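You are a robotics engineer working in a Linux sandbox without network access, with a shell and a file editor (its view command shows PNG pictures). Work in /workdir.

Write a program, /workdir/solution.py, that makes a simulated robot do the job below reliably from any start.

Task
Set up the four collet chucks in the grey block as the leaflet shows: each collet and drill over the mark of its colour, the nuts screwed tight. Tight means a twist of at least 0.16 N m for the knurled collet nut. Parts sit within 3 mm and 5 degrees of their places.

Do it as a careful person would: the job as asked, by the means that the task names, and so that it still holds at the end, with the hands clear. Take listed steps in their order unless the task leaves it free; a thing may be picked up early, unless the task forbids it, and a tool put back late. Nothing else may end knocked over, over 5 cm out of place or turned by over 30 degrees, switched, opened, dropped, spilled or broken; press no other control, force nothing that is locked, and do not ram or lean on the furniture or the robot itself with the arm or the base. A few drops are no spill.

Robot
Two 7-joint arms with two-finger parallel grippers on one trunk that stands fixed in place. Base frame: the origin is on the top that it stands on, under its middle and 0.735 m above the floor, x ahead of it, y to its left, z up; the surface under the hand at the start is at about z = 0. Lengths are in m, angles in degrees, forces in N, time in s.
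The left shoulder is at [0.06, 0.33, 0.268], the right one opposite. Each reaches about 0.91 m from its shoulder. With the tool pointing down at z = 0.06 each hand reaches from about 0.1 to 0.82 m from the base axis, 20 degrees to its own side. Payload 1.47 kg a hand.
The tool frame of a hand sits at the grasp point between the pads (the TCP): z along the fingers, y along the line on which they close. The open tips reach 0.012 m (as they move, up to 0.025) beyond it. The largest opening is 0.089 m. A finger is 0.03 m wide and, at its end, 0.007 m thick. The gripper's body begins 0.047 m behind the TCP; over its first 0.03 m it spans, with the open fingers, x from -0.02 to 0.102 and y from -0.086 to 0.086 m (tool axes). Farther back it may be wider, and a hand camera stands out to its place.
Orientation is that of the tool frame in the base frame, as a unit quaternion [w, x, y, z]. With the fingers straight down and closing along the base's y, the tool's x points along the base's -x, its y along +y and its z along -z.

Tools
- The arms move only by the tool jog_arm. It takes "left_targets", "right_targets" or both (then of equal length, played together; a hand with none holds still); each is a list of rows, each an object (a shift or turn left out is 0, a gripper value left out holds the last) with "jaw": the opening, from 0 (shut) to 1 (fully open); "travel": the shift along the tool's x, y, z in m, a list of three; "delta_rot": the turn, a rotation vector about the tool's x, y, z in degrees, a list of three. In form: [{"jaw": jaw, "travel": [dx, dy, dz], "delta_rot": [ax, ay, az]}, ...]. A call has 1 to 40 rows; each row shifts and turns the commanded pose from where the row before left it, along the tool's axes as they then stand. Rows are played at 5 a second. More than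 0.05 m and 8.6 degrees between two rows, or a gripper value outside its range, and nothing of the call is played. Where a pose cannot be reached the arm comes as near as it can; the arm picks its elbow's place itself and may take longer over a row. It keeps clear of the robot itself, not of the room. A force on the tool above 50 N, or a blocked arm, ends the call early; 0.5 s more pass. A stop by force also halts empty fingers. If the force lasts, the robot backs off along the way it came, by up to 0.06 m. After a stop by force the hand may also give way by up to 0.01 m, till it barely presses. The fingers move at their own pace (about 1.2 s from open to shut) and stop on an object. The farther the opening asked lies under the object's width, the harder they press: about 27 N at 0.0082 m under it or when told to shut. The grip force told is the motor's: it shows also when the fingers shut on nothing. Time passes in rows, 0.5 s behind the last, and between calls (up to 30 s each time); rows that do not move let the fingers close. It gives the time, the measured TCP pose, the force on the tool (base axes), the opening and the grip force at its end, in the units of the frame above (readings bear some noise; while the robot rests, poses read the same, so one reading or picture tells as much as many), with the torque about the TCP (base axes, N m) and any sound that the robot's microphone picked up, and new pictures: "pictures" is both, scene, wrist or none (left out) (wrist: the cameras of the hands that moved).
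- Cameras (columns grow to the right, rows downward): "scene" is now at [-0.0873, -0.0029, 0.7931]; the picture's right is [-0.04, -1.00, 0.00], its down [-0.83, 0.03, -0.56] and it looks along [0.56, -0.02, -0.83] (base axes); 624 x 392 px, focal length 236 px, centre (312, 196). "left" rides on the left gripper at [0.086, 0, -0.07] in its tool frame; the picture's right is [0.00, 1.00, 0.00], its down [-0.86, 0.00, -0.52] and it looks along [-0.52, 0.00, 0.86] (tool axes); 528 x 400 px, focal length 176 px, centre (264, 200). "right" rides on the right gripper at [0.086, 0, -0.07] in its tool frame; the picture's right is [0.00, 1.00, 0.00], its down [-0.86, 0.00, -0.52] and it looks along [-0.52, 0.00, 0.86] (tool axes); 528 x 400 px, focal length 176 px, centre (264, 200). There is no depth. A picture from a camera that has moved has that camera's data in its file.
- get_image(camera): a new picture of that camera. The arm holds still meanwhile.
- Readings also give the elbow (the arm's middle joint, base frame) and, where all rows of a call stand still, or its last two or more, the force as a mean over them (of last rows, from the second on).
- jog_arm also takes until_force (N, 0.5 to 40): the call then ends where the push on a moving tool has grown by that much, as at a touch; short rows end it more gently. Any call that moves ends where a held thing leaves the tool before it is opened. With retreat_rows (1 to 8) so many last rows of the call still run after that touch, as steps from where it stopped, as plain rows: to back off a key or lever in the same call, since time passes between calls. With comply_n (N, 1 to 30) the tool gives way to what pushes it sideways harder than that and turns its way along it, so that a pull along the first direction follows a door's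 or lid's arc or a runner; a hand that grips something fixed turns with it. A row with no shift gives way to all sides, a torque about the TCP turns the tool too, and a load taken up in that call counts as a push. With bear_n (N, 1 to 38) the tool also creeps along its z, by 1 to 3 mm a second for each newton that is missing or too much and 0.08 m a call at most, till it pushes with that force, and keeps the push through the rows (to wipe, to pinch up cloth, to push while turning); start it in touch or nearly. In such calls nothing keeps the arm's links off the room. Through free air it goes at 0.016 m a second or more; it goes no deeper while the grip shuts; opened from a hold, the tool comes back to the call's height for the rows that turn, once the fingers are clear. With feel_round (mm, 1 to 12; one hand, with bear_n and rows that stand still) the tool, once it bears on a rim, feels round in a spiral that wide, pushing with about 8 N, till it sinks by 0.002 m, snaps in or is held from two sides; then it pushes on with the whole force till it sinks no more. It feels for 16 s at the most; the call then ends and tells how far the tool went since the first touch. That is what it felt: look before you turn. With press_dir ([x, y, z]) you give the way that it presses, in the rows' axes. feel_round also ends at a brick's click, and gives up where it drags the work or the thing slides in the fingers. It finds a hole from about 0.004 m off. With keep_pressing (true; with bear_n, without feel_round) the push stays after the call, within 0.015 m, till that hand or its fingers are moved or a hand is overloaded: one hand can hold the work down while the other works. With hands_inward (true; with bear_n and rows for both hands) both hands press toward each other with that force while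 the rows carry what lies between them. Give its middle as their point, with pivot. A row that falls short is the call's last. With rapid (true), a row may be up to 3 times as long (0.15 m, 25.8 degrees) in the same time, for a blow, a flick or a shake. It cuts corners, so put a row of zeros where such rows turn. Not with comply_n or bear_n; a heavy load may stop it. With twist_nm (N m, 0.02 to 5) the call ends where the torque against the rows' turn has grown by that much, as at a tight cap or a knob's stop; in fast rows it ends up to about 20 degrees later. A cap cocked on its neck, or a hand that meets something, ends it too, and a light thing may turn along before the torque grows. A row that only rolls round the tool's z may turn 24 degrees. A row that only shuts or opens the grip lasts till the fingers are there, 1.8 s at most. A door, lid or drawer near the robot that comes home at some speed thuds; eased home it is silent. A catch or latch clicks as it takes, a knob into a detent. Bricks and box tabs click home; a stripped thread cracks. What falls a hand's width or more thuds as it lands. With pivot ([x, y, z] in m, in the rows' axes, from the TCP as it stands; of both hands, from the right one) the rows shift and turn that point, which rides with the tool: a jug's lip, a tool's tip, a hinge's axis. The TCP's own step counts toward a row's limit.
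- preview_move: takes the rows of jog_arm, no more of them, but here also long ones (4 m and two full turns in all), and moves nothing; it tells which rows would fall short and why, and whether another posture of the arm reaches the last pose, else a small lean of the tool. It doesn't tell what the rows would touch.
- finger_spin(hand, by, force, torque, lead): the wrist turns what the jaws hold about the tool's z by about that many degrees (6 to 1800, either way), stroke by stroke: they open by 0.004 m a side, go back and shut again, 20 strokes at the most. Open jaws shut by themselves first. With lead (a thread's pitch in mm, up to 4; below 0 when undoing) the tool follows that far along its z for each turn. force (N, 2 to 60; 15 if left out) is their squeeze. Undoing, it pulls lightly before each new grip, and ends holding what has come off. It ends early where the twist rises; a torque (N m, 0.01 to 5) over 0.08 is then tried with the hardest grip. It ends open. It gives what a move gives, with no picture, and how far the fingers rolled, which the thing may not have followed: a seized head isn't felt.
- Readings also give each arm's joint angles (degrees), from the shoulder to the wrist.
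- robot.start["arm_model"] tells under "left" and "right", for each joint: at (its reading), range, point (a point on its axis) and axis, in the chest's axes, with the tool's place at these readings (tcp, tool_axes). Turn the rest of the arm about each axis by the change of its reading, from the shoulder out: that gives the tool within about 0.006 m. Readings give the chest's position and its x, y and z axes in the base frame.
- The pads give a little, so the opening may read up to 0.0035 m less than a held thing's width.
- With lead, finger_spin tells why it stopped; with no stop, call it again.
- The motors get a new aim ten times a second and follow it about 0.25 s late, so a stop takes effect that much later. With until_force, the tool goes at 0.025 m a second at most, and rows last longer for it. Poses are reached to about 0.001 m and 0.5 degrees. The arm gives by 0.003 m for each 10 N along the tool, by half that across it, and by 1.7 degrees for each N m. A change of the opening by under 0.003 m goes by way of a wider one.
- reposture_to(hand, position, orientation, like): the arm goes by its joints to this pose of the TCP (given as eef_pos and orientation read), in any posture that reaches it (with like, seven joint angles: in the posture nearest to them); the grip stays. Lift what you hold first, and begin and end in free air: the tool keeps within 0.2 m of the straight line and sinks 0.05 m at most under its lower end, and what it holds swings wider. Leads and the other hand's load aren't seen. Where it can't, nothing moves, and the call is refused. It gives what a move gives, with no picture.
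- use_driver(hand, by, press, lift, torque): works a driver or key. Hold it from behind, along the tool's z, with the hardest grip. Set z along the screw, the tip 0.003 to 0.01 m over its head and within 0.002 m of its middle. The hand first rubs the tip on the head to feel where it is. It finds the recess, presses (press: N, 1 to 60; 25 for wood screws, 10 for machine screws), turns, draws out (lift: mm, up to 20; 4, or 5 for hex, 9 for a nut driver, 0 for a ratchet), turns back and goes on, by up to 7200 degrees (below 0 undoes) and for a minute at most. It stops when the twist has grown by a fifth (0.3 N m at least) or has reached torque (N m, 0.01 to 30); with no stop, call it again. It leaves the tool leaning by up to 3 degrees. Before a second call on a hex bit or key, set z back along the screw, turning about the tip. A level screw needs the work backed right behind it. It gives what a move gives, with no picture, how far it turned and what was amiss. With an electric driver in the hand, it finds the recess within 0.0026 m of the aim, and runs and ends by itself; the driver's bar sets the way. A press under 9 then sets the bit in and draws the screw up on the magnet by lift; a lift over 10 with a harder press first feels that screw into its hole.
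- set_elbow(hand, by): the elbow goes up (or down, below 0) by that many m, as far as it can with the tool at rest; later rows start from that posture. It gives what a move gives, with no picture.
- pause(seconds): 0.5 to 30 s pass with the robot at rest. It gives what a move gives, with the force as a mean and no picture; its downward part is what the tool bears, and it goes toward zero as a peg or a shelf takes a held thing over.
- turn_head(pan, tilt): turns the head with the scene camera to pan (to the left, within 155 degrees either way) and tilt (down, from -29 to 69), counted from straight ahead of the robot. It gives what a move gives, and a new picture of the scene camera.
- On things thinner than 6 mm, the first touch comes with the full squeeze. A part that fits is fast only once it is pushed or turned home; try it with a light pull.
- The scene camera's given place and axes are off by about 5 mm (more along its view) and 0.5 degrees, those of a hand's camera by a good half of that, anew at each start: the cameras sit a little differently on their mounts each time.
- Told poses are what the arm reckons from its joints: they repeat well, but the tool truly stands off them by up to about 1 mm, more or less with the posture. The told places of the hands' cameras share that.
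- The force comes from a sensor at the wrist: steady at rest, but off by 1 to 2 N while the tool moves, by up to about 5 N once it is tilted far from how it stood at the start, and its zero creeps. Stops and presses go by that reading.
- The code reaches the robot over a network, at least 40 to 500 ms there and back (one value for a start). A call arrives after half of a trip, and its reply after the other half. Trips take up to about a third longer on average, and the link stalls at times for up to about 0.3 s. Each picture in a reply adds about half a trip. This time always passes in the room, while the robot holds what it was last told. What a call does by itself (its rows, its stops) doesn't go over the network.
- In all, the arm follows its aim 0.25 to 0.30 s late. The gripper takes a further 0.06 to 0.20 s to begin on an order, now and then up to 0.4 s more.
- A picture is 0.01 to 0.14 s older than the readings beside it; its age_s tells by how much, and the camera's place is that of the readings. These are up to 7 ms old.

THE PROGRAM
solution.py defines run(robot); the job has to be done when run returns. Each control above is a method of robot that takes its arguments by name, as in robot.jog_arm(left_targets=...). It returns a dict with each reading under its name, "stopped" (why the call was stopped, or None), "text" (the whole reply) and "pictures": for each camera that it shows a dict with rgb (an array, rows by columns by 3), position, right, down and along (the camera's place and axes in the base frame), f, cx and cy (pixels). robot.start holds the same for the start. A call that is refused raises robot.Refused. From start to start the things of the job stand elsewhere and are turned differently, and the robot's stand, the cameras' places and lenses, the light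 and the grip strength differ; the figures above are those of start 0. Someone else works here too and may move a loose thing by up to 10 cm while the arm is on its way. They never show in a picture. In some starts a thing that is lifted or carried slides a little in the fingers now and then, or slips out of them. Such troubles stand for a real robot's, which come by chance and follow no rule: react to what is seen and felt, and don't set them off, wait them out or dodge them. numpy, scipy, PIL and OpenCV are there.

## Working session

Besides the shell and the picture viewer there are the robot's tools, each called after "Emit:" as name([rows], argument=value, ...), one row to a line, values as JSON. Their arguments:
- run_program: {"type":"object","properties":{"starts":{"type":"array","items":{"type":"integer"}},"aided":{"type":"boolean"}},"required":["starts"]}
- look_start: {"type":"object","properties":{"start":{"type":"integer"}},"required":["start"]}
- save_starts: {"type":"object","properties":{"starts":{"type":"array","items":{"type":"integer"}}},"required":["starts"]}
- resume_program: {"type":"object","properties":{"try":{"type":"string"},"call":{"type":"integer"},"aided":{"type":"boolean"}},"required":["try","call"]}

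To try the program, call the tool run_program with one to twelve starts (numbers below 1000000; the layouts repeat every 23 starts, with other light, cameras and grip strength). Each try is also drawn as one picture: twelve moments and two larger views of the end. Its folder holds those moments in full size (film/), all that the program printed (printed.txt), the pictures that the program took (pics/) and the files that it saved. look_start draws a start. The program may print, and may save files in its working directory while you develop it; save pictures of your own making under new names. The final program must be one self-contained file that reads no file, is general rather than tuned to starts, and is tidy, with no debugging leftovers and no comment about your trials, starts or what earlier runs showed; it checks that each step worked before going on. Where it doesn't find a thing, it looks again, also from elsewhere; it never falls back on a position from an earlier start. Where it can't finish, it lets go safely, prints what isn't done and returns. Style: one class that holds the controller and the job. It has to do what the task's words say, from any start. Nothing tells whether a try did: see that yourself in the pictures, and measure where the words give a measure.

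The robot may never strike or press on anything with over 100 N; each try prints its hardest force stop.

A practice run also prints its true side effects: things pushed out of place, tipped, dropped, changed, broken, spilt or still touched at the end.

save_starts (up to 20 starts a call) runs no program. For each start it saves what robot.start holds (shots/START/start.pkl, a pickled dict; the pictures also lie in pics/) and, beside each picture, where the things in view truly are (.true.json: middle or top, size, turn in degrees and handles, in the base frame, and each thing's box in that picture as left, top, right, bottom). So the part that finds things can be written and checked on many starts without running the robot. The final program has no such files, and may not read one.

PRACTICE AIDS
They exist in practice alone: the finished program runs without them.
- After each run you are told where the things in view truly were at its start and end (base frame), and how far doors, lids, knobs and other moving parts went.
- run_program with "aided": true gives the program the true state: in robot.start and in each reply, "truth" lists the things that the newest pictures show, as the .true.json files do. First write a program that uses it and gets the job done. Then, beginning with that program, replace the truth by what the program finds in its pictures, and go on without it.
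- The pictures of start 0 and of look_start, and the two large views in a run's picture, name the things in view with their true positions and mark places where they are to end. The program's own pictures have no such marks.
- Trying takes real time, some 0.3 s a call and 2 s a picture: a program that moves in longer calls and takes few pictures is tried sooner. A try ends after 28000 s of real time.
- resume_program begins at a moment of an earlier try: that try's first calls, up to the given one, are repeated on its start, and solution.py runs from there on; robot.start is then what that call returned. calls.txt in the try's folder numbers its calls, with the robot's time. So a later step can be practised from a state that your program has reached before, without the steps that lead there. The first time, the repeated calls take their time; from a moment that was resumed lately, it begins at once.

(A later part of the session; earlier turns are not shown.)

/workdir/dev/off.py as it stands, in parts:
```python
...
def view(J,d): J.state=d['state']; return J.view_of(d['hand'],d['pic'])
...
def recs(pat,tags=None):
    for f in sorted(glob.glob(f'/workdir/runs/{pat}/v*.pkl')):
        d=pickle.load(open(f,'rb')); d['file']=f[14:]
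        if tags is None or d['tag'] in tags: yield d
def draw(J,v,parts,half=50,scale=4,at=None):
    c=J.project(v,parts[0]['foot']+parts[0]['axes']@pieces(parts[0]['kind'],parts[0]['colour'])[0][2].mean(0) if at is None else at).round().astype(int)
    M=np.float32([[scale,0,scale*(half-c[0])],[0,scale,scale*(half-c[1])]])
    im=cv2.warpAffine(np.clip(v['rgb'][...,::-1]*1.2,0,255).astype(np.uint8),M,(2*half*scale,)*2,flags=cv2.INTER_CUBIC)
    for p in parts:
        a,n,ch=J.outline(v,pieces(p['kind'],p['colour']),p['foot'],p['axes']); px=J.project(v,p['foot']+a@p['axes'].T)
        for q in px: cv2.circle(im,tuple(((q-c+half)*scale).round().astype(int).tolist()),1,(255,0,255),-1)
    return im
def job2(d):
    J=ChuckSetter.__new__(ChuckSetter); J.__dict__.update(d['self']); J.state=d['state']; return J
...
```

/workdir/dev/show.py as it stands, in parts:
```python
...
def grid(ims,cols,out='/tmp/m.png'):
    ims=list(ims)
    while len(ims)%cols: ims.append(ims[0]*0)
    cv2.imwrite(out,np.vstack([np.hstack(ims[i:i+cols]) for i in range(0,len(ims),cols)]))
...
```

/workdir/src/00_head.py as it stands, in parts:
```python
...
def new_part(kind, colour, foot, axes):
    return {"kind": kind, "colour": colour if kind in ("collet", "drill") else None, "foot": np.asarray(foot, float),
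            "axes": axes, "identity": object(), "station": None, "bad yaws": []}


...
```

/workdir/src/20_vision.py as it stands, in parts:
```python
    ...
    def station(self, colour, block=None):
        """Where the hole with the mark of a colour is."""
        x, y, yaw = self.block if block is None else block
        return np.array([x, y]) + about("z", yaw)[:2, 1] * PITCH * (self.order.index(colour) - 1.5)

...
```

```bash
cd /workdir && cat src/30_find.py
```

```text
    # ------------------------------------------------------------------ the other things

    def find_leaflet(self):
        """Finds the top edge of the leaflet's stand, which the scene camera sees as a white line."""
        picture = self.robot.get_image(camera="scene")["pictures"]["scene"]
        whiteness = np.log(np.asarray(picture["rgb"], np.float32).min(axis=2) + 10)
        axes = np.array([picture["right"], picture["down"], picture["along"]]).T
        grid = np.meshgrid(np.arange(0.04, 0.26, 0.003), np.arange(-0.15, 0.15, 0.006), np.radians(np.arange(-20, 20, 0.8)))
        x, y, yaw = (line.reshape(-1, 1) for line in grid)

        def contrast(along):
            sides = []
            for back in (0.0, 0.008):
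                points = np.stack(np.broadcast_arrays(x - back - along * np.sin(yaw), y + along * np.cos(yaw), LEAFLET_TOP), -1)
                local = (points - picture["position"]) @ axes
                sides.append(self.sample(whiteness, [picture["cx"], picture["cy"]] + picture["f"] * local[..., :2] / local[..., 2:]))
            return np.clip(sides[0] - sides[1], -0.03, 0.25).sum(axis=1)

        score = (contrast(LEAFLET_HALF_WIDTH * np.linspace(-0.98, 0.98, 23))
                 - contrast(LEAFLET_HALF_WIDTH * np.array([-1.12, -1.05, 1.05, 1.12])))
        best = score.argmax()
        if score[best] > 3.5:
            self.leaflet = np.array([x[best, 0], y[best, 0], LEAFLET_TOP]), about("z", np.degrees(yaw[best, 0]))

    def unexplained(self, view, with_block=True):
        """Which pixels show neither the gripper nor the block (or only its marks), the leaflet or a known part."""
        solids = [part["foot"] + corners @ part["axes"].T for part in self.parts for _, _, corners in shape_of(part)]
        origin, axes, _ = self.block_model(np.zeros(3))
        eye, looks = self.camera(view)
        body = np.array(list(itertools.product((-1, 1), (-1, 1), (0, 1)))) * [*BLOCK_HALF, RAIL_TOP]
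        flank = (body[4:] if eye[0] > origin[0] else body[:4]) * [1, 1, 0.8]
        solids += [origin + corners @ axes.T for corners in ([body] if with_block else [flank, *(mark[2] for mark in self.marks())])]
        if self.leaflet is not None:
            face = [(t * LEAFLET_DEPTH, side * LEAFLET_HALF_WIDTH, -t * LEAFLET_TOP) for t in (0, 0.97) for side in (-1, 1)]
            solids.append(self.leaflet[0] + np.array(face) @ self.leaflet[1].T)
        known = np.zeros(view["free"].shape, np.uint8)
        for corners in solids:
            if len(corners) <= 8:
                corners = np.concatenate([np.linspace(a, b, 20) for a, b in itertools.combinations(corners, 2)])
            corners = corners[(corners - eye) @ looks[:, 2] > 0.02]
            if len(corners):
                self.fill(known, self.project(view, corners))
        return view["free"] * (1 - cv2.dilate(known, np.ones((3, 3), np.uint8)))

    def plan_grid(self, cell):
        return np.arange(0.14, 0.72, cell), self.block[1] + np.arange(-WORK_HALF_WIDTH - 0.03, WORK_HALF_WIDTH + 0.03, cell)

    def darkness(self, view):
        """How surely each pixel shows black steel rather than the table, a shadow or wood."""
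        grey, grid = view["rgb"].max(axis=2), self.plan_grid(0.01)
        table = self.plan_view(view, grey, *grid, 0.0)[self.plan_view(view, self.unexplained(view), *grid, 0.0) > 0.99]
        level = np.median(table) if table.size else np.median(grey)
        tint = grey - view["rgb"].min(axis=2)
        return np.clip((0.62 - grey / level) / 0.17, 0, 1) * np.clip((0.3 - tint / level) / 0.12, 0, 1)

    def nearness(self, view, x, y):
        """How well a view shows a place on the table: near 1 from straight above, less from afar and aslant."""
        eye = self.camera(view)[0]
        return (0.27 ** 2 * eye[2]) ** 2 / ((x - eye[0]) ** 2 + (y - eye[1]) ** 2 + eye[2] ** 2) ** 3

    def showing(self, views, point):
        """The three views that show a point best."""
        rated = [(self.nearness(view, *point[:2]) * self.sample(view["free"], self.project(view, point[None]))[0], view)
                 for view in views]
        return [view for rating, view in sorted(rated, key=lambda pair: -pair[0])[:3] if rating > 0.08]

    def blobs(self, views, maps, z, radius, most):
        """The places on a level at which the views' maps agree on a blob of a radius."""
        cell = 0.0015
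        xs, ys = self.plan_grid(cell)
        weights = [self.plan_view(view, free, xs, ys, z) * self.nearness(view, xs[:, None], ys)
                   for view, (_, free) in zip(views, maps)]
        total = sum(weight * self.plan_view(view, image, xs, ys, z) for weight, view, (image, _) in zip(weights, views, maps))
        plan = (total / (sum(weights) + 0.1)).astype(np.float32)
        sigma = 0.6 * radius / cell
        response = cv2.GaussianBlur(plan, (0, 0), sigma) - cv2.GaussianBlur(plan, (0, 0), 2.2 * sigma)
        peaks = np.argwhere((response == ndimage.maximum_filter(response, int(2 * radius / cell) + 1)) & (response > 0.05))
        return [np.array([xs[i], ys[j], z]) for i, j in sorted(peaks, key=lambda peak: -response[tuple(peak)])[:most]]

    def slopes(self, view, name):
        """How steeply a channel falls at each pixel, along the columns and the rows."""
        if ("slopes", name) not in view:
            smooth = cv2.GaussianBlur(self.channel(view, name), (0, 0), 0.8)
            view["slopes", name] = -np.dstack(np.gradient(smooth)[::-1]) * view["free"][..., None]
        return view["slopes", name]

    def likeness(self, views, part, shifts, ends_only=False):
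        """A quick measure of how well a part's outline lies on edges, for each of the shifts."""
        scores = []
        for view in views:
            at, normals, channels = self.outline(view, shape_of(part), part["foot"], part["axes"])
            pixels = self.project(view, part["foot"] + at @ part["axes"].T + shifts[:, None]).astype(np.float32)
            counted = np.abs(normals[:, 1]) >= 0.5 * ends_only
            for name in set(channels[counted]):
                chosen = counted & (channels == name)
                slope = cv2.remap(self.slopes(view, "dark" if name == "any" else name), pixels[:, chosen], None, cv2.INTER_LINEAR)
                fall = (slope * normals[chosen]).sum(axis=2)
                scores.append(np.tanh(np.abs(fall) / 5) / (1 + ends_only) if name == "any" else np.tanh(fall / 5))
        return np.concatenate(scores, axis=1).mean(axis=1)

    def likeliest(self, views, guesses, shifts):
        """The guesses, each shifted to where it matches the views best; the best come first."""
        scores = [self.likeness(views, guess, shifts) for guess in guesses]
        return sorted((dict(guess, foot=guess["foot"] + shifts[score.argmax()], likeness=score.max())
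                       for guess, score in zip(guesses, scores)), key=lambda guess: -guess["likeness"])

    @staticmethod
    def level_shifts(spread):
        line = np.arange(-spread, spread + 0.0001, 0.0015)
        return np.array(list(itertools.product(line, line, [0.0])))

    def refine(self, views, part, aside=0.01, up=0.0002, lean=0.1):
        """A resting part fitted to the views, with the share and number of its outline's points that were found."""
        def model(values):
            moved = turned(part, cv2.Rodrigues(np.radians(values[3:6]))[0], eye_catcher(part))
            return moved["foot"] + values[:3], moved["axes"] @ about("z", values[6]), None

        lying = abs(part["axes"][2, 2]) < 0.95
        slack = [aside, aside, up, lean, lean, 20 if lying else 0.01, 10 if part["kind"] == "chuck" else 0.01]
        values, share, count = self.fit(views, shape_of(part), model, slack, (3, 2), spare=[part])
        foot, axes, _ = model(values)
        part = dict(part, foot=foot, axes=axes, share=share, count=count / len(views))
        return dict(part, paint=max(self.paint_on(view, part) for view in views))

    def paint_on(self, view, part):
        """How much of a part's coloured piece shows its colour."""
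        if not part["colour"]:
            return 1.0
        inside = np.zeros(view["free"].shape, np.uint8)
        at, _, _ = self.outline(view, shape_of(part)[:1], part["foot"], part["axes"])
        cv2.fillPoly(inside, [self.project(view, part["foot"] + at @ part["axes"].T).round().astype(np.int32)], 1)
        return (self.painted(view, part["colour"]) * inside).sum() / max(inside.sum(), 1)

    @staticmethod
    def convincing(part):
        return part["share"] > 0.44 and part["count"] > (12 if part["colour"] else 25) and part["paint"] > 0.15

    def spot(self, views, kind, colour, wanted, rests, base=0.0):
        """Searches the views for parts that are not known yet, resting at the height base; the surest come first."""
        name, profile, _ = pieces(kind, colour)[0]
        maps = [(self.darkness(view) if name == "dark" else self.painted(view, colour), self.unexplained(view, base < 0.04))
                for view in views]
        middle, found = profile[[0, -1], 0].mean(), []
        for tilt, height in rests:
            level = base + height + middle * np.cos(np.radians(tilt))
            headings = range(0, 360, 5 if kind == "drill" else 12) if tilt % 180 else range(0, 180, 15 if kind == "chuck" else 180)
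            slack = {"up": 0.005, "lean": 10} if base else {"up": 0.001, "lean": 1} if tilt % 180 else {}
            for centre in self.blobs(views, maps, level, max(profile[:, 1].max(), 0.004), wanted + 3):
                seeing = self.showing(views, centre)
                if len(seeing) > 1 and (not base or self.clearance(np.array([[*centre[:2], base - 0.005]])) < 0.012):
                    guesses = [new_part(kind, colour, centre - middle * axes[:, 2], axes)
                               for axes in (about("z", heading) @ about("x", tilt) for heading in headings)]
                    guesses = self.likeliest(seeing, guesses, self.level_shifts(0.015 if name == "dark" else 0.0045))
                    found += [self.refine(seeing, guess, **slack) for guess in guesses[:2]]
        parts = []
        for part in sorted(found, key=lambda part: -part["share"]):
            if all(np.linalg.norm(eye_catcher(part) - eye_catcher(other)) > 0.03 for other in parts):
                parts.append(part)
        self.note("spot", kind, colour, [(round(p["share"], 2), p["count"], round(float(p["likeness"]), 2)) for p in parts])
        return [part for part in parts if self.convincing(part)][:wanted]

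    def sight(self, views, part):
        """Measures a resting part anew; returns whether it still is about where it was."""
        slack = {} if upright(part) else {"up": 0.001, "lean": 1}
        found = self.refine(views, self.likeliest(views, [part], self.level_shifts(0.0075))[0], **slack)
        self.note("sight", part, found)
        if self.convincing(found):
            part.update(found)
        return self.convincing(found)

    def sight_held(self, hand, view):
        """Measures how a held part has slid, tilted or spun between the fingers."""
        if not self.still_holds(hand):
            raise Trouble("it slipped out of the fingers")
        part, tool = self.carried(hand), view["tool"][1]
        axis = part["axes"][:, 2]
        pivot = along_part(part, (self.measured_pose(hand)[:3] - part["foot"]) @ axis + 0.01)

        def moved(slide, tilt, spin=0.0, aside=0.0):
            tilted = turned(part, cv2.Rodrigues(np.radians(tilt) * tool[:, 1])[0], pivot)
            return dict(part, foot=tilted["foot"] + slide * axis + aside * tool[:, 1], axes=tilted["axes"] @ about("z", spin))

        def model(values):
            return moved(*values)["foot"], moved(*values)["axes"], None

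        slides, tilts = np.arange(-0.02, 0.0101, 0.0005), np.arange(-24, 25, 1.0)
        scores = np.array([self.likeness([view], moved(0, tilt), np.outer(slides, axis), True) for tilt in tilts])
        scores -= 0.1 * np.tanh(np.abs(tilts[:, None]) / 8) + 0.1 * np.tanh(np.abs(slides) / 0.01)
        i, j = np.unravel_index(scores.argmax(), scores.shape)
        start = np.array([slides[j], tilts[i], 0, 0])
        slack = [0.001, 0.5 if part["kind"] == "drill" else 4, 3 if part["kind"] == "chuck" else 0.01, 0.0003]
        values, share, _ = self.fit([view], shape_of(part), lambda values: model(start + values), slack, (3, 2, 2), spare=[part])
        slide, tilt, spin, _ = start + values
        self.note("held", part["kind"], slide * 1000, tilt, spin, share)
        if share > 0.4:
            slipped = abs(slide) > 0.0015 or abs(tilt) > 2
            self.held[hand].update(moved(slide * slipped, tilt * slipped, spin))
            self.take_hold(hand, self.held[hand])

    def in_seat(self, view, part, colour, height):
        """Looks for a part on the station of a colour, about at a height; returns it as it sits there, or None."""
        guess = dict(part, foot=np.array([*self.station_in(view, colour), height]), axes=about("z", self.block[2] + 90))
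        guess = self.likeliest([view], [guess], np.outer(np.arange(-0.004, 0.03, 0.001), UP))[0]
        found = self.refine([view], guess, aside=0.0002, up=0.005)
        self.note("seat", part["kind"], colour, found["foot"] * 1000, found["share"], found["count"], found["paint"])
        return found if self.convincing(found) else None

    def missing(self):
        """How many parts of each kind and colour are unaccounted for."""
        counts = {("chuck", None): 4, ("nut", None): 4, **{pair: 1 for pair in itertools.product(("drill", "collet"), COLOURS)}}
        for part in self.parts:
            counts[part["kind"], part["colour"]] -= 1
        return {pair: count for pair, count in counts.items() if count > 0}

    def forget(self, part):
        self.parts = [other for other in self.parts if other["identity"] is not part["identity"]]
        self.last_seen = part["foot"][:2]

    def take_stock(self, views, fallen):
        """Checks the loose parts against the views and searches these for the missing ones, also for fallen ones if asked."""
        for part in list(self.parts):
            seeing = self.showing(views, eye_catcher(part))
            if not part["station"] and len(seeing) > 1 and self.nearness(seeing[0], *part["foot"][:2]) > 0.4:
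                if not self.sight(seeing, part):
                    self.forget(part)
        for base, which in [(0.0, slice(1))] + fallen * [(0.0, slice(1, 3)), (HOLDER_TOP, slice(3)), (RAIL_TOP - 0.003, slice(3))]:
            for (kind, colour), count in self.missing().items():
                found = self.spot(views, kind, colour, count, RESTS[kind][which], base)
                self.parts += found
                if kind in HOLDER_MARGIN and not base and any(map(upright, found)):
                    self.set_holder(kind)

    def set_holder(self, kind):
        """Takes the holder of the chucks or the drills to be the box round those that stand in it."""
        feet = [part["foot"][:2] for part in self.parts if part["kind"] == kind and upright(part) and not part["station"]]
        centre, size, yaw = cv2.minAreaRect(np.float32(feet) * 1000)
        self.boxes[kind, len(self.boxes)] = (np.array(centre) / 1000, yaw, np.array(size) / 2000 + HOLDER_MARGIN[kind], HOLDER_TOP)

    def look_down(self, x, y):
        """A view from over a place on the table as a list, which is empty if no hand can get there."""
        hand = "left" if y > self.block[1] else "right"
        poses = [[x, y, z, 180, lean] for lean in (0, -15) for z in (0.17, 0.21)]
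        pose = self.best_pose(hand, poses, FULL_GAP, enough=0.03, least=0.025)
        if pose is None:
            return []
        self.use(hand)
        self.travel(hand, pose, gap=FULL_GAP)
        return [self.look(hand)]

    def survey(self, hand):
        """Views of the table on a hand's side of the block."""
        offsets = [0.02, 0.14, 0.26, 0.37] if hand == "left" else [-0.10, -0.22, -0.33]
        places = [(0.51, offset) for offset in offsets] + [(0.38, offset) for offset in offsets[:0:-1]]
        return [view for x, offset in places for view in self.look_down(x, self.block[1] + offset)]

    def search(self, kind, colour):
        """Looks for a part from more and more places, beginning where something was last seen."""
        places = [(x, self.block[1] + offset) for x in (0.35, 0.46, 0.57) for offset in np.arange(-0.34, 0.40, 0.103)]
        places.sort(key=lambda place: np.hypot(*(np.subtract(place, self.last_seen))))
        views = []
        for first in range(0, len(places), 4):
            for x, y in sorted(places[first:first + 4], key=lambda place: place[1]):
                views += self.look_down(x, y)
            self.take_stock(views, fallen=True)
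            if not {(kind, None), (kind, colour)} & set(self.missing()):
                break
        if not self.loose(kind, colour):
            self.failures[kind, colour] += 3
            raise Trouble("it was not found")
```

```bash
cd /workdir && cat src/40_job.py; cat dev/wrap.py dev/main.py dev/off.py dev/snap.py
```

```text
    # ------------------------------------------------------------------ taking a part

    def loose(self, kind, colour):
        return [part for part in self.parts if part["kind"] == kind and part["colour"] in (None, colour) and not part["station"]]

    def placed(self, kind, colour):
        return next((part for part in self.parts if part["kind"] == kind and part["station"] == colour), None)

    def may_work_at(self, hand, place):
        """Whether a place is far enough from the other, parked hand and from the ends of the table."""
        return -0.16 < SIDE[hand] * (place[1] - self.block[1]) < WORK_HALF_WIDTH + 0.04 * SIDE[hand]

    def awkwardness(self, hand, pose, yaw=180.0):
        """Grows as a pose turns from a yaw, and as the upper arm comes down towards the leaflet."""
        return abs(pose[3] - yaw) + 4 * max(0.0, self.posture(hand, np.asarray(pose, float))[1] - 28)

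    def grasp_at(self, hand, part, height, yaw, lean):
        """The pose with the fingertips on a part's axis, or as near to it as what the part rests on allows."""
        tip, easy = along_part(part, height), self.easy_yaw(hand, part["foot"])
        if not upright(part):
            floor = max(corners_of(part)[:, 2].min(), 0.0) + (-0.001 if part["kind"] == "drill" else 0.0015)
            tip[2] = max(tip[2] - 0.008 * (lean == 0), floor + 0.015 * abs(np.sin(np.radians(lean))))
        return np.array([*tip, easy + wrapped(yaw - easy), lean])

    def direct_grasps(self, hand, part):
        """The grasps, best first, from which a part can go straight into its seat."""
        kind, axis = part["kind"], part["axes"][:, 2]
        if not upright(part):
            tilt = np.degrees(np.arccos(axis[2]))
            poses = [self.grasp_at(hand, part, GRIP_HEIGHT[kind][1], heading_of(axis), tilt + lean) for lean in (-38, -33, -44)]
            return [pose for pose in poses if pose[4] < 62 and abs(pose[3] - self.easy_yaw(hand, pose)) < RAISING_SPREAD]
        turn = wrapped(self.block[2] + 90 - heading_of(part["axes"][:, 0]), 180) if kind == "chuck" else 0.0

        def hidden(pose):
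            eye = pose[:3] + tool_axes(*pose[3:]) @ (CAMERA - TIP)
            return self.clearance(np.linspace(eye_catcher(part), eye, 40)[7:], [part]) < 0.005

        poses = [self.grasp_at(hand, part, GRIP_HEIGHT[kind][0], yaw, lean) for yaw in range(0, 360, 10) for lean in LEANS[kind]]
        poses = [pose for pose in poses if not hidden(pose)] or poses
        poses = [pose for pose in poses if all(abs(wrapped(pose[3] - yaw, 180)) > 25 for yaw in part["bad yaws"])] or poses
        return sorted(poses, key=lambda pose: self.awkwardness(hand, pose, 180 - 10 * SIDE[hand] - turn / 2) - 4 * pose[4])

    def turning_grasps(self, hand, part):
        """The grasps with which a fallen part can be laid down anew."""
        axis, height, easy = part["axes"][:, 2], GRIP_HEIGHT[part["kind"]][2], self.easy_yaw(hand, part["foot"])
        if axis[2] < -0.95:
            return [self.grasp_at(hand, part, height, easy + turn, lean)
                    for lean, spread in ((52, RAISING_SPREAD), (0, 120)) for turn in sorted(range(-spread, spread + 1, 10), key=abs)]
        poses = [self.grasp_at(hand, part, height, heading_of(axis) + turn, 0) for turn in (0, 180)]
        return [] if upright(part) else sorted(poses, key=lambda pose: self.awkwardness(hand, pose, easy))

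    def choose_grasp(self, hand, part, grasps):
        if self.may_work_at(hand, part["foot"]):
            return self.best_pose(hand, grasps(hand, part), OPENING[part["kind"]], spare=[part])

    def come_round(self, hand, part, grasps):
        """Brings the open fingers round a part, following it if it has been moved a little."""
        for _ in range(4):
            pose = self.choose_grasp(hand, part, grasps)
            if pose is None:
                raise Trouble("there is no room to take it")
            hover = corners_of(part)[:, 2].max() + 0.018 + 0.015 * abs(np.sin(np.radians(pose[4])))
            self.travel(hand, at_height(pose, hover), gap=OPENING[part["kind"]])
            for lowered in (False, True):
                before = dict(part)
                if not self.sight([self.look(hand)], part):
                    self.forget(part)
                    raise Trouble("it is no longer where it was seen")
                turn = 0.0 if abs(part["axes"][2, 2]) > 0.95 else wrapped(heading_of(part["axes"][:, 2]) - heading_of(before["axes"][:, 2]))
                shift = (part["foot"] + about("z", turn) @ (pose[:3] - before["foot"]) - pose[:3])[:2]
                if np.linalg.norm(shift) > 0.004:
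                    break
                pose = pose + [*shift, 0, turn, 0]
                if np.linalg.norm(shift) > 0.0004 or abs(turn) > 1:
                    self.move(hand, at_height(pose, self.pose[hand][2]))
                if lowered:
                    return
                if self.lower(hand, pose[2], 4, step=0.005) > pose[2] + 0.0035:
                    part["bad yaws"].append(pose[3])
                    break
            self.move(hand, at_height(self.pose[hand], hover), step=0.015)
        raise Trouble("the fingers did not get round it")

    def pick(self, hand, part, grasps):
        self.use(hand)
        self.come_round(hand, part, grasps)
        if abs(self.set_gap(hand, 0) - width_of(part)) > 0.0035:
            self.set_gap(hand, OPENING[part["kind"]])
            self.forget(part)
            raise Trouble("the fingers did not close on it")
        part["taken at"] = self.pose[hand]
        self.take_hold(hand, part)
        self.move(hand, raised(self.pose[hand], 0.04), step=0.012)

    def take_hold(self, hand, part):
        """Notes how a part sits between the fingers, which bring its axis into their middle plane."""
        tip, tool = self.measured_pose(hand)[:3], self.measured(hand)[1]
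        axes = tool.T @ part["axes"]
        squared = cv2.Rodrigues(np.cross(axes[:, 2], unit(axes[:, 2] * [1, 0, 1])))[0]
        part["grip"] = new_part(part["kind"], part["colour"], tool.T @ (part["foot"] - tip) * [1, 0, 1], squared @ axes)
        self.held[hand] = part

    def carried(self, hand, pose=None):
        """A copy of the held part, where it is with the hand as it stands or in a pose."""
        part, pose = self.held[hand], pose if pose is None else np.asarray(pose, float)
        tip, tool = (self.measured_pose(hand)[:3], self.measured(hand)[1]) if pose is None else (pose[:3], tool_axes(*pose[3:]))
        return dict(part, foot=tip + tool @ part["grip"]["foot"], axes=tool @ part["grip"]["axes"])

    def still_holds(self, hand):
        return self.gap(hand) > 0.4 * width_of(self.held[hand])

    def let_go(self, hand):
        """Opens the fingers and lifts them off the part, which is returned as it was left."""
        part = self.held[hand]
        part.update(self.carried(hand))
        self.set_gap(hand, OPENING[part["kind"]])
        self.held[hand] = None
        self.move(hand, raised(self.pose[hand], 0.03), step=0.015)
        return part

    def put_down(self, hand, pose):
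        self.travel(hand, raised(pose, 0.04))
        self.lower(hand, pose[2] - 0.004, 4)
        self.let_go(hand)

    def lay_down(self, hand):
        """Lays the held part on a free spot with its top towards the arm, from where it can be raised."""
        part = self.held[hand]
        tilts = [np.degrees(np.arccos(np.clip(self.carried(hand, [0, 0, 0, 0, lean])["axes"][2, 2], -1, 1))) for lean in range(-45, 46)]
        lean = np.abs(np.subtract(tilts, 180 if tilts[45] > 160 else RESTS[part["kind"]][1][0])).argmin() - 45
        level = self.carried(hand, [0, 0, 0, 0, lean])
        next_grasps = self.turning_grasps if tilts[45] > 160 else self.direct_grasps
        spots = [(x, self.block[1] + SIDE[hand] * y) for x in np.arange(0.40, 0.59, 0.03) for y in np.arange(-0.09, 0.38, 0.03)]
        spots.sort(key=lambda spot: np.hypot(*(spot - self.pose[hand][:2])))
        points = self.hand_points(OPENING[part["kind"]])
        for margin, turn in itertools.product((0.025, 0.01), (0, -25, 25)):
            for spot in spots:
                easy = self.easy_yaw(hand, spot)
                yaw = easy + wrapped(turn - heading_of(level["axes"][:, 2]) * (tilts[45] <= 160))
                pose = np.array([*spot, -corners_of(level)[:, 2].min(), np.clip(yaw, easy - 144, easy + 144), lean])
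                laid = self.carried(hand, pose)
                if (self.reaches(hand, pose) and self.clearance(corners_of(laid)) > margin and self.room(pose, points) > 0.008
                        and self.best_pose(hand, next_grasps(hand, laid)[:1], OPENING[part["kind"]], enough=margin, least=margin) is not None):
                    return self.put_down(hand, pose)
        raise Trouble("there is no free spot to lay it on")

    # ------------------------------------------------------------------ setting a part in

    def holding(self, hand, foot, yaw):
        """The pose that holds the part upright with its foot at a point."""
        axis = self.held[hand]["grip"]["axes"][:, 2]
        lean = np.degrees(np.arctan2(axis[0], -axis[2]))
        return np.array([*(foot - self.carried(hand, [0, 0, 0, yaw, lean])["foot"]), yaw, lean])

    def flats_along_rails(self, hand, yaw):
        """The nearest yaw at which the held chuck's flats lie along the rails."""
        chuck = self.carried(hand, self.holding(hand, np.zeros(3), yaw))
        return yaw + wrapped(self.block[2] + 90 - heading_of(chuck["axes"][:, 0]), 180)

    def seating_yaw(self, hand, colour):
        kind = self.held[hand]["kind"]
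        yaws = [self.flats_along_rails(hand, yaw) for yaw in (90, 270)] if kind == "chuck" else range(90, 271, 10)
        poses = [self.holding(hand, [*self.station(colour), SEAT[kind]], yaw) for yaw in yaws]
        pose = self.best_pose(hand, sorted(poses, key=lambda pose: self.awkwardness(hand, pose)), OPENING[kind], enough=0.004)
        if pose is None:
            raise Trouble("there is no room to set it in")
        return pose[3]

    def insert(self, hand, colour):
        """Lowers the held part into its seat, feeling round for it where it does not go in at once."""
        kind, yaw = self.held[hand]["kind"], self.seating_yaw(hand, colour)
        entry = {"chuck": RAIL_TOP, "nut": SEAT["drill"] + DRILL_LENGTH[colour]}.get(kind, RIM[kind])
        self.travel(hand, self.holding(hand, [*self.station(colour), entry + 0.018], yaw))
        view = self.look(hand)
        self.sight_held(hand, view)
        place, above = self.station_in(view, colour), entry + 0.006
        offsets, turns, offset, turn = list(PECKS), [2.5, -2.5, 5, -5, 8, -8], np.zeros(2), 0.0
        while offsets and turns:
            aim = place + about("z", yaw)[:2, :2] @ offset
            yaw = self.flats_along_rails(hand, yaw) if kind == "chuck" else yaw
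            over = self.holding(hand, [*aim, above], yaw + turn)
            if over[2] > self.pose[hand][2]:
                self.move(hand, at_height(self.pose[hand], over[2]), step=0.006)
            self.move(hand, at_height(over, self.pose[hand][2]), step=0.004, turn=2)
            self.lower(hand, over[2] - above + SEAT[kind] - 0.004, PUSH[kind])
            if not self.still_holds(hand):
                raise Trouble("it slipped out of the fingers")
            if self.carried(hand)["foot"][2] > DEEP[kind]:
                self.sight_held(hand, self.look(hand))
            height = self.carried(hand)["foot"][2]
            self.note("lowered", kind, colour, offset * 1000, turn, height * 1000, self.force(hand))
            if height < DEEP[kind]:
                return
            if kind == "chuck" and height < 0.016:
                turn, above = turns.pop(0), 0.016
            else:
                offset, above = offsets.pop(0), max(height, RIM[kind]) + 0.004
        raise Trouble("it did not go into its seat")

    def check_seat(self, hand, part, colour):
        """Looks whether a part that was let go sits in its seat, and notes it as set or as loose."""
        self.forget(part)
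        kind = part["kind"]
        found = self.in_seat(self.look(hand), part, colour, SEAT[kind])
        if not found:
            self.travel(hand, [*self.station(colour) + [0.02, 0], 0.2, 180, 0], gap=FULL_GAP)
            found = self.in_seat(self.look(hand), part, colour, SEAT[kind])
        if found:
            self.parts.append(found)
        if not found or found["foot"][2] > SEAT[kind] + 0.0028:
            raise Trouble("it does not sit in its seat")
        found["station"], found["foot"][2] = colour, SEAT[kind]

    def bring(self, part, colour):
        """Takes a part to the station of a colour, or, if it lies awkwardly, lays it where it can be taken."""
        on_left = self.station(colour)[1] > 0.03 if part["kind"] == "nut" else part["kind"] != "chuck"
        for grasps, hand in itertools.product((self.direct_grasps, self.turning_grasps), list(SIDE)[::1 if on_left else -1]):
            if self.choose_grasp(hand, part, grasps) is not None:
                break
        else:
            self.forget(part)
            raise Trouble("there is no room to take it")
        self.pick(hand, part, grasps)
        if grasps == self.turning_grasps:
            return self.lay_down(hand)
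        try:
            self.insert(hand, colour)
        except Trouble:
            if self.still_holds(hand) or np.hypot(*(self.pose[hand][:2] - self.station(colour))) > 0.02:
                raise
        self.check_seat(hand, self.let_go(hand), colour)

    def set_all(self, kind):
        """One step of the leaflet: a part of a kind goes to each station that is ready for it."""
        below = KINDS[:KINDS.index(kind)]
        while True:
            colours = [colour for colour in self.order if all(self.placed(other, colour) for other in below)
                       and not self.placed(kind, colour) and self.failures[kind, colour] < 8]
            if not colours:
                return
            colours.sort(key=lambda colour: self.station(colour)[1] * (1 if kind in ("collet", "drill") else -1))
            colour = min(colours, key=lambda colour: self.failures[kind, colour] // 4)
            self.failures[kind, colour] += 1
            try:
                if (kind, None) in self.missing() and self.failures[kind, colour] > 1 or not self.loose(kind, colour):
                    self.search(kind, colour)
                part = max(self.loose(kind, colour), key=lambda part: (not upright(part), part["foot"][1]))
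                if not part["colour"] and not upright(part):
                    colour = min(colours, key=lambda colour: abs(self.station(colour)[1] - part["foot"][1]))
                self.bring(part, colour)
            except (Trouble, self.robot.Refused) as trouble:
                print("The %s for the %s mark: %s" % (kind, colour, trouble))
                self.recover()

    def recover(self):
        """After a mishap, leaves both hands empty and above everything."""
        for hand in SIDE:
            try:
                if self.held[hand] and self.still_holds(hand):
                    self.put_down(hand, self.held[hand]["taken at"])
            except (Trouble, self.robot.Refused) as trouble:
                print("The %s could not be put back: %s" % (self.held[hand]["kind"], trouble))
                self.lower(hand, 0.02, 4)
            if self.held[hand]:
                self.forget(self.carried(hand))
                self.held[hand] = None
            if self.state[hand + "_finger_force"] > 3:
                self.set_gap(hand, self.gap(hand) + 0.012)
            if self.pose[hand][2] < 0.19:
                self.move(hand, at_height(self.pose[hand], 0.2), step=0.02)

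    # ------------------------------------------------------------------ screwing

    def twist(self, hand, centre):
        """The torque on the hand about the vertical through a place."""
        lever = self.measured(hand)[0] - [*centre, 0.0]
        return self.state[hand + "_ft_torque"][2] + np.cross(lever, self.force(hand))[2]

    def stroke(self, hand, pose_at, first, last, pace):
        """Turns the nut between the open fingers by one stroke; returns how far it went and the twist that it took."""
        centre = pose_at(first)[:2]
        self.move(hand, pose_at(first))
        idle = self.twist(hand, centre)
        if abs(self.set_gap(hand, 0) - NUT_WIDTH) > 0.0035:
            raise Trouble("the fingers did not close on it")
        while self.pose[hand][3] > last + 0.5 and self.twist(hand, centre) - idle < TIGHT_TWIST:
            if self.twist(hand, centre) - idle < 0.1 and self.pose[hand][3] > last + 4:
                self.move(hand, pose_at(last), turn=pace, twist_nm=0.18)
                if self.twist(hand, centre) - idle >= 0.1 or self.pose[hand][3] < last + 0.5:
                    continue
            self.move(hand, pose_at(max(last, self.pose[hand][3] - 4)))
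        loaded = self.twist(hand, centre)
        self.note("stroke", first - self.pose[hand][3], loaded - idle, self.force(hand))
        self.set_gap(hand, SCREWING_GAP)
        return first - self.pose[hand][3], loaded - self.twist(hand, centre)

    def tighten(self, colour):
        """Screws a nut down. The drill is too long to go inside the hand, so the hand leans and swings round it."""
        nut = self.placed("nut", colour)
        hand = "left" if nut["foot"][1] > 0.03 else "right"
        points, own = self.hand_points(SCREWING_GAP), [self.placed(kind, colour) for kind in ("chuck", "collet", "nut")]

        def pose_at(yaw):
            return np.array([*nut["foot"][:2], SCREWING_HEIGHT, yaw, SCREWING_LEAN])

        def end_of_swing(sense):
            for yaw in middle + sense * np.arange(1, 71):
                pose = pose_at(yaw)
                if not self.reaches(hand, pose) or self.posture(hand, pose)[1] > pitch or self.room(pose, points, own) < 0.004:
                    break
            return yaw - sense

        middle = 180 + self.block[2]
        pitch = max(42.0, self.posture(hand, pose_at(middle))[1] + 5)
        first, last = end_of_swing(1), end_of_swing(-1)
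        self.note("swing", colour, hand, first, last, pitch)
        if first - last < 12:
            raise Trouble("there is no room to turn it")
        self.use(hand)
        self.travel(hand, pose_at(middle), gap=SCREWING_GAP)
        total, hard_strokes = 0.0, 0
        while hard_strokes < 2 and total < 1600:
            turn, twist = self.stroke(hand, pose_at, first, last, 8 if total + first - last < THREAD_TURN else 4)
            total += max(turn, 10)
            hard_strokes = hard_strokes + 1 if twist > ENOUGH_TWIST else 0
        self.move(hand, pose_at(middle))
        self.move(hand, raised(pose_at(middle), 0.045), step=0.015)
        found = self.in_seat(self.look(hand), nut, colour, TIGHT_SEAT)
        self.note("screwed", colour, total, twist)
        if hard_strokes < 2:
            raise Trouble("it did not come tight")
        if total < 0.8 * THREAD_TURN and not (found and found["foot"][2] < TIGHT_SEAT + 0.002):
            raise Trouble("it jammed before it was down")
        self.tight.add(colour)

    def tighten_all(self):
        for colour in sorted(self.order, key=lambda colour: self.station(colour)[1]) * 2:
            if self.placed("nut", colour) and colour not in self.tight:
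                try:
                    self.tighten(colour)
                except (Trouble, self.robot.Refused) as trouble:
                    print("The nut at the %s mark: %s" % (colour, trouble))
                    self.recover()

    # ------------------------------------------------------------------ the job

    def get_bearings(self):
        self.unwind()
        self.find_leaflet()
        self.find_block()
        views = []
        for hand in SIDE:
            self.use(hand)
            self.calibrate(hand)
            views += self.survey(hand)
        self.take_stock(views, fallen=False)

    def report(self):
        undone = ["the %s at the %s mark is not set" % pair for pair in itertools.product(KINDS, COLOURS) if not self.placed(*pair)]
        undone += ["the nut at the %s mark is not tight" % colour for colour in COLOURS if colour not in self.tight]
        print("Not done: " + "; ".join(undone) + "." if undone else "All four chucks are set up and their nuts are tight.")

    def run(self):
        try:
            self.get_bearings()
            for kind in KINDS:
                self.set_all(kind)
            self.tighten_all()
            for hand in SIDE:
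                self.park(hand)
        except (Trouble, self.robot.Refused) as trouble:
            print("Stopped: %s" % trouble)
        self.report()


import pickle, traceback, time
CN={'six':'red','eight':'yellow','ten':'green','twelve':'blue'}
def fmt(x): return np.round(x,2).tolist() if isinstance(x,(np.ndarray,float,np.floating)) else x
class Spy:
    def __init__(s,robot): s.r=robot; s.start=robot.start; s.Refused=robot.Refused; s.n=0; s.job=None; s.truth=robot.start.get('truth',[])
    def __getattr__(s,name):
        def call(**k):
            s.n+=1; r=getattr(s.r,name)(**k)
            if r.get('truth') and name=='get_image': s.truth=r['truth']
            if name!='get_image':
                for l in r['text'].split('\n'):
                    if l and not l.startswith(('left_','right_','chest','head','time_s','left joints allow','right joints allow','stops so','hardest')) and 'as was asked' not in l and 'amount asked' not in l: s.job.note('   >',name,l[:160])
                if r['right_elbow'][1]<-0.42: s.job.note('   ELBOW',r['right_elbow'],r['right_joint angles'])
            return r
        return call
class Dev(ChuckSetter):
    count=0
    def note(self,*a):
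        if a[0]=='sight':
            f=a[2]; a=('sight',f['kind'],f['colour'],(f['foot']-a[1]['foot'])*1000,f['share'],f['count'],f['paint'],*self.err(f))
        print('%4d %6.1f'%(self.robot.n,self.state['time_s']),*map(fmt,a),file=open('log.txt','a'))
    def err(self,p):
        L={'chuck':.086,'collet':.035,'nut':.023}.get(p['kind']) or DRILL_LENGTH[p['colour']]; c=along_part(p,L/2)
        T=[t for t in self.robot.truth if t['name'].split()[-1]==p['kind'] and CN.get(t['name'].split()[0])==p['colour']]
        if not T: return ()
        t=min(T,key=lambda t:np.linalg.norm(t['centre']-c)); return 'err',((c-t['centre'])*1000).round(1),'tilt',t['tilt'],'yaw',t['yaw']
    def look(self,hand):
        r=self.robot.get_image(camera=hand); self.count+=1
        st=traceback.extract_stack(limit=2)[0].name
        pickle.dump(dict(hand=hand,tag=st,call=self.robot.n,pic=dict(r['pictures'][hand]),truth=r.get('truth',[]),state={k:v for k,v in self.state.items() if k not in('pictures','truth','text')},mount=self.mount[hand],block=self.block,self=self.snap()),open('v%03d.pkl'%self.count,'wb'))
        return self.view_of(hand,r['pictures'][hand])
    def snap(self): return {k:v for k,v in self.__dict__.items() if k not in('robot','state')}
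    def mark(self,name):
        self.note('==',name,'v%03d'%self.count); pickle.dump(self.snap(),open('s%04d.pkl'%self.robot.n,'wb'))
    def take_stock(self,views,fallen):
        t=time.process_time(); super().take_stock(views,fallen); self.note('stock',time.process_time()-t,self.missing(),[(p['kind'],p['colour'],(p['foot']*1000).round().tolist(),p['axes'][:,2].round(2).tolist()) for p in self.parts if not upright(p) or (p['foot'][2]>0.01 and not p['station'])])
    def bring(self,part,colour):
        self.mark('bring %s %s from %s'%(part['kind'],colour,(part['foot']*1000).round())); super().bring(part,colour)
    def pick(self,hand,part,grasps):
        super().pick(hand,part,grasps); self.note('picked',hand,part['taken at']*[1000,1000,1000,1,1],self.gap(hand)*1000,self.state[hand+'_joint angles'])
    def tighten(self,colour):
        self.mark('tighten '+colour); super().tighten(colour); self.note('true',*self.err(dict(self.placed('nut',colour),foot=self.placed('nut',colour)['foot']*[1,1,0]+[0,0,TIGHT_SEAT])))
    def check_seat(self,hand,part,colour):
        super().check_seat(hand,part,colour); self.note('true',*self.err(self.placed(part['kind'],colour)))
    def recover(self):
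        self.note('TROUBLE',traceback.format_exc().strip().split('\n')[-1][:150],[f.name for f in traceback.extract_tb(__import__('sys').exc_info()[2])]); super().recover(); self.mark('recovered')
def make(robot,cls=None):
    spy=Spy(robot); job=(cls or Dev)(spy); spy.job=job; return job
def run(robot):
    make(robot).run()
"""offline helpers"""
import pickle,glob,sys,time,os
sys.path.insert(0,'/workdir/dev')
exec(''.join(open(f).read() for f in sorted(glob.glob('/workdir/src/*.py'))))
from show import grid
np.set_printoptions(precision=2,suppress=True,linewidth=200)
CN={'six':'red','eight':'yellow','ten':'green','twelve':'blue'}
def job(d):
    J=ChuckSetter.__new__(ChuckSetter); J.state=d['state']; J.mount={h:d['mount'] for h in SIDE}; J.held={h:None for h in SIDE}; J.order=COLOURS; J.parts=[]; J.boxes={}; J.block=None; J.leaflet=None
    if d['block'] is not None: J.set_block(d['block'])
    return J
def view(J,d): J.state=d['state']; return J.view_of(d['hand'],d['pic'])
def tparts(d):
    o=[]
    for t in d['truth']:
        k=t['name'].split()[-1]
        if k in('chuck','collet','drill','nut'): o.append(dict(kind=k,colour=CN.get(t['name'].split()[0]),foot=np.array(t['centre'])-[0,0,t['size'][2]/2+0.0005*(k in('collet','nut') and t['centre'][2]<.03)],axes=about('z',t['yaw']),identity=object(),tilt=t['tilt'],centre=np.array(t['centre']),yaw=t['yaw']))
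    return o
def tboxes(J,d):
    for t in d['truth']:
        if t['name'].split()[-1] in('board','block'): J.boxes[t['name']]=(np.array(t['centre'][:2]),t['yaw'],np.array(t['size'][:2])/2,t['foot_top_z'][1])
def recs(pat,tags=None):
    for f in sorted(glob.glob(f'/workdir/runs/{pat}/v*.pkl')):
        d=pickle.load(open(f,'rb')); d['file']=f[14:]
        if tags is None or d['tag'] in tags: yield d
def draw(J,v,parts,half=50,scale=4,at=None):
    c=J.project(v,parts[0]['foot']+parts[0]['axes']@pieces(parts[0]['kind'],parts[0]['colour'])[0][2].mean(0) if at is None else at).round().astype(int)
    M=np.float32([[scale,0,scale*(half-c[0])],[0,scale,scale*(half-c[1])]])
    im=cv2.warpAffine(np.clip(v['rgb'][...,::-1]*1.2,0,255).astype(np.uint8),M,(2*half*scale,)*2,flags=cv2.INTER_CUBIC)
    for p in parts:
        a,n,ch=J.outline(v,pieces(p['kind'],p['colour']),p['foot'],p['axes']); px=J.project(v,p['foot']+a@p['axes'].T)
        for q in px: cv2.circle(im,tuple(((q-c+half)*scale).round().astype(int).tolist()),1,(255,0,255),-1)
    return im
def job2(d):
    J=ChuckSetter.__new__(ChuckSetter); J.__dict__.update(d['self']); J.state=d['state']; return J
def rec(run,n): 
    d=pickle.load(open('/workdir/runs/%s/v%03d.pkl'%(run,n),'rb')); J=job2(d); return d,J,view(J,d)
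import sys
print('SNAP=%r'%open(sys.argv[1],'rb').read()); print(open(sys.argv[2]).read())
```

```bash
cd /workdir && ls runs | tail -14; grep -h "seat" runs/020_*/log.txt | awk '{print $4}' | sort | uniq -c; for r in runs/020_*; do echo $r; grep "seat" $r/log.txt | awk '{ if ($(NF-2)<0.6) print }' | grep -v "seat nut" ; done
```

```text
018_start8
019_start0
020_start116
020_start117
020_start118
020_start119
020_start120
020_start121
020_start124
020_start125
020_start126
020_start127
020_start128
020_start136
      3 <run_path>.Trouble:
     48 chuck
     48 collet
     52 drill
     94 nut
runs/020_start116
 228  345.5 seat drill red [409.11, -72.74, 99.79] 0.47 45.0 0.0
runs/020_start117
runs/020_start118
 223  356.7 TROUBLE <run_path>.Trouble: it does not sit in its seat ['set_all', 'bring', 'bring', 'check_seat', 'check_seat']
runs/020_start119
runs/020_start120
runs/020_start121
 382  558.1 TROUBLE <run_path>.Trouble: it did not go into its seat ['set_all', 'bring', 'bring', 'insert']
runs/020_start124
runs/020_start125
 225  326.3 seat drill red [410.54, -72.4, 71.72] 0.54 22.0 0.82
runs/020_start126
runs/020_start127
runs/020_start128
runs/020_start136
 249  377.9 seat drill red [409.54, -173.02, 98.74] 0.46 43.0 0.0
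 252  381.4 seat drill red [409.74, -173.03, 97.36] 0.48 29.0 0.0
 252  381.4 TROUBLE <run_path>.Trouble: it does not sit in its seat ['set_all', 'bring', 'bring', 'check_seat', 'check_seat']
```

```bash
cd /workdir && for r in runs/020_*; do grep "seat drill" $r/log.txt; done | sort -k5,5 | cut -c1-120; grep -h "seat nut" runs/020_start11[67]/log.txt; cat dev/show.py
```

```text
 270  427.2 seat drill blue [410.24, 153.59, 70.45] 0.77 64.0 0.95
 273  425.4 seat drill blue [409.47, 152.72, 69.09] 0.74 63.0 0.94
 273  496.8 seat drill blue [410.63, 153.09, 69.98] 0.84 83.0 0.95
 275  409.9 seat drill blue [410.13, 152.87, 70.31] 0.7 61.0 0.96
 276  430.7 seat drill blue [411.15, 153.83, 70.31] 0.7 62.0 0.96
 279  406.3 seat drill blue [409.87, 152.43, 70.89] 0.67 58.0 0.96
 280  486.4 seat drill blue [410.29, 152.56, 70.0] 0.73 66.0 0.95
 283  431.8 seat drill blue [408.79, 152.17, 69.6] 0.74 60.0 0.96
 288  416.8 seat drill blue [409.49, 52.69, 69.7] 0.75 63.0 0.94
 317  509.5 seat drill blue [409.11, 152.34, 70.31] 0.76 61.0 0.96
 339  510.9 seat drill blue [409.82, 52.12, 70.36] 0.7 59.0 0.94
 478  718.4 seat drill blue [410.36, 152.6, 70.11] 0.76 72.0 0.91
 253  400.8 seat drill green [410.49, 78.48, 68.61] 0.81 56.0 0.95
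 256  398.1 seat drill green [409.84, 77.97, 70.12] 0.76 56.0 0.86
 257  464.5 seat drill green [410.59, 77.76, 69.67] 0.79 69.0 0.91
 258  402.6 seat drill green [411.49, 79.42, 69.8] 0.74 66.0 0.91
 259  385.8 seat drill green [409.68, 77.55, 69.69] 0.83 62.0 0.88
 262  381.1 seat drill green [410.22, 77.65, 71.25] 0.67 51.0 0.9
 262  455.5 seat drill green [410.17, 77.3, 70.21] 0.78 61.0 0.93
 266  405.6 seat drill green [409.09, 77.26, 70.56] 0.75 54.0 0.92
 272  393.7 seat drill green [409.75, -22.16, 70.06] 0.72 53.0 0.88
 299  478.6 seat drill green [409.22, 77.63, 70.16] 0.81 55.0 0.93
 324  487.2 seat drill green [409.56, -22.85, 69.98] 0.71 52.0 0.9
 460  690.3 seat drill green [410.25, 77.8, 69.87] 0.77 65.0 0.89
 218  344.3 seat drill red [410.46, -71.33, 69.82] 0.69 35.0 1.0
 219  338.4 seat drill red [409.53, -72.21, 70.76] 0.63 34.0 0.96
 220  353.0 seat drill red [409.33, -72.48, 97.65] 0.6 53.0 0.0
 221  343.8 seat drill red [411.67, -70.97, 69.88] 0.65 43.0 0.85
 222  322.9 seat drill red [410.55, -72.13, 94.26] 0.61 54.0 0.0
 222  399.4 seat drill red [410.44, -72.0, 70.33] 0.71 47.0 0.88
 223  356.7 seat drill red [409.07, -72.48, 93.48] 0.78 43.0 0.0
 224  331.6 seat drill red [410.03, -72.14, 69.38] 0.72 38.0 0.94
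 225  326.3 seat drill red [410.54, -72.4, 71.72] 0.54 22.0 0.82
 225  388.9 seat drill red [410.13, -72.39, 70.44] 0.73 40.0 0.96
 228  345.5 seat drill red [409.11, -72.74, 99.79] 0.47 45.0 0.0
 231  349.1 seat drill red [409.15, -72.85, 70.93] 0.64 25.0 0.96
 237  343.1 seat drill red [409.84, -172.57, 70.42] 0.67 35.0 0.89
 249  377.9 seat drill red [409.54, -173.02, 98.74] 0.46 43.0 0.0
 252  381.4 seat drill red [409.74, -173.03, 97.36] 0.48 29.0 0.0
 426  634.0 seat drill red [410.21, -72.65, 69.89] 0.81 61.0 0.94
 236  373.5 seat drill yellow [410.48, 3.54, 70.37] 0.67 41.0 0.95
 238  370.2 seat drill yellow [409.51, 2.74, 69.65] 0.71 44.0 0.95
 240  433.9 seat drill yellow [410.58, 2.84, 69.82] 0.74 55.0 0.9
 241  376.4 seat drill yellow [411.45, 4.24, 70.49] 0.72 46.0 0.97
 243  360.5 seat drill yellow [409.95, 2.83, 70.11] 0.7 45.0 0.93
 245  357.1 seat drill yellow [410.0, 2.55, 70.19] 0.66 42.0 0.94
 245  424.1 seat drill yellow [410.19, 2.55, 71.56] 0.67 46.0 0.92
 249  379.4 seat drill yellow [409.21, 2.16, 69.77] 0.84 51.0 0.98
 256  371.4 seat drill yellow [409.58, -97.63, 70.15] 0.63 39.0 0.91
 281  449.9 seat drill yellow [409.19, 2.69, 69.98] 0.71 42.0 0.95
 308  463.1 seat drill yellow [409.32, -98.21, 69.45] 0.61 36.0 0.98
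 444  664.9 seat drill yellow [409.87, 2.66, 69.66] 0.74 54.0 0.85
 302  465.3 seat nut blue [409.76, 152.08, 85.89] 0.85 84.0 1.0
 321  498.9 seat nut green [409.68, 76.88, 86.03] 0.9 93.0 1.0
 342  536.1 seat nut yellow [409.36, 2.27, 86.0] 0.8 89.0 1.0
 360  566.7 seat nut red [409.34, -72.63, 85.87] 0.81 91.0 1.0
 421  695.7 seat nut red [408.23, -72.57, 84.0] 0.21 23.0 1.0
 554  907.9 seat nut yellow [408.8, 2.56, 81.68] 0.58 62.0 1.0
 678 1114.8 seat nut green [410.14, 77.1, 80.97] 0.67 51.0 1.0
 748 1259.4 seat nut blue [410.01, 151.85, 81.3] 0.79 60.0 1.0
 291  534.3 seat nut blue [410.82, 153.07, 86.09] 0.94 96.0 1.0
 310  571.3 seat nut green [410.8, 77.97, 86.16] 0.95 99.0 1.0
 331  615.5 seat nut yellow [409.53, 1.8, 85.85] 0.91 98.0 1.0
 348  649.6 seat nut red [409.28, -73.03, 85.86] 0.89 102.0 1.0
 408  792.6 seat nut red [409.33, -73.27, 81.09] 0.67 55.0 1.0
 541 1037.4 seat nut yellow [409.5, 1.61, 81.17] 0.75 61.0 1.0
 667 1281.6 seat nut green [410.97, 77.97, 81.13] 0.72 56.0 1.0
 733 1452.8 seat nut blue [410.86, 153.29, 81.55] 0.67 66.0 1.0
import pickle,glob,numpy as np,cv2,sys
def recs(run,tag):
    for f in sorted(glob.glob(f'runs/{run}/v*.pkl')):
        d=pickle.load(open(f,'rb'))
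        if d['tag']==tag: d['file']=f; yield d
def grid(ims,cols,out='/tmp/m.png'):
    ims=list(ims)
    while len(ims)%cols: ims.append(ims[0]*0)
    cv2.imwrite(out,np.vstack([np.hstack(ims[i:i+cols]) for i in range(0,len(ims),cols)]))
if __name__=='__main__':
    ims=[]
    for k in('chuck','collet','drill','nut'):
        for t in('hover','gripped','carried'):
            d=list(recs('014_start15',t+' '+k))[1]
            ims.append(cv2.resize(np.asarray(d['pic']['rgb'])[150:320,164:364,::-1],None,fx=2,fy=2,interpolation=cv2.INTER_CUBIC))
    grid(ims,3)
```

```bash
cd /workdir && cat > /tmp/a.py <<'E'
exec(open('dev/off.py').read())
ims=[]
for d in recs('020_*',['check_seat']):
    J=job2(d)
    if sum(p['kind']=='drill' for p in J.parts)==3 and not any(p['kind']=='drill' and p['colour']=='red' for p in J.parts) and not any(p['kind']=='drill' and p['station'] for p in J.parts):
        v=view(J,d); p=new_part('drill','red',[*J.station('red'),.07],np.eye(3))
        print(d['file'])
        ims.append(draw(J,v,[p],50,3))
grid(ims,5)
E
python3 /tmp/a.py
```

```text
020_start116/v063.pkl
020_start116/v064.pkl
020_start117/v059.pkl
020_start118/v059.pkl
020_start118/v060.pkl
020_start119/v061.pkl
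020_start120/v059.pkl
020_start121/v111.pkl
020_start124/v064.pkl
020_start125/v059.pkl
020_start125/v060.pkl
020_start126/v059.pkl
020_start127/v059.pkl
020_start128/v059.pkl
020_start136/v065.pkl
020_start136/v066.pkl
```

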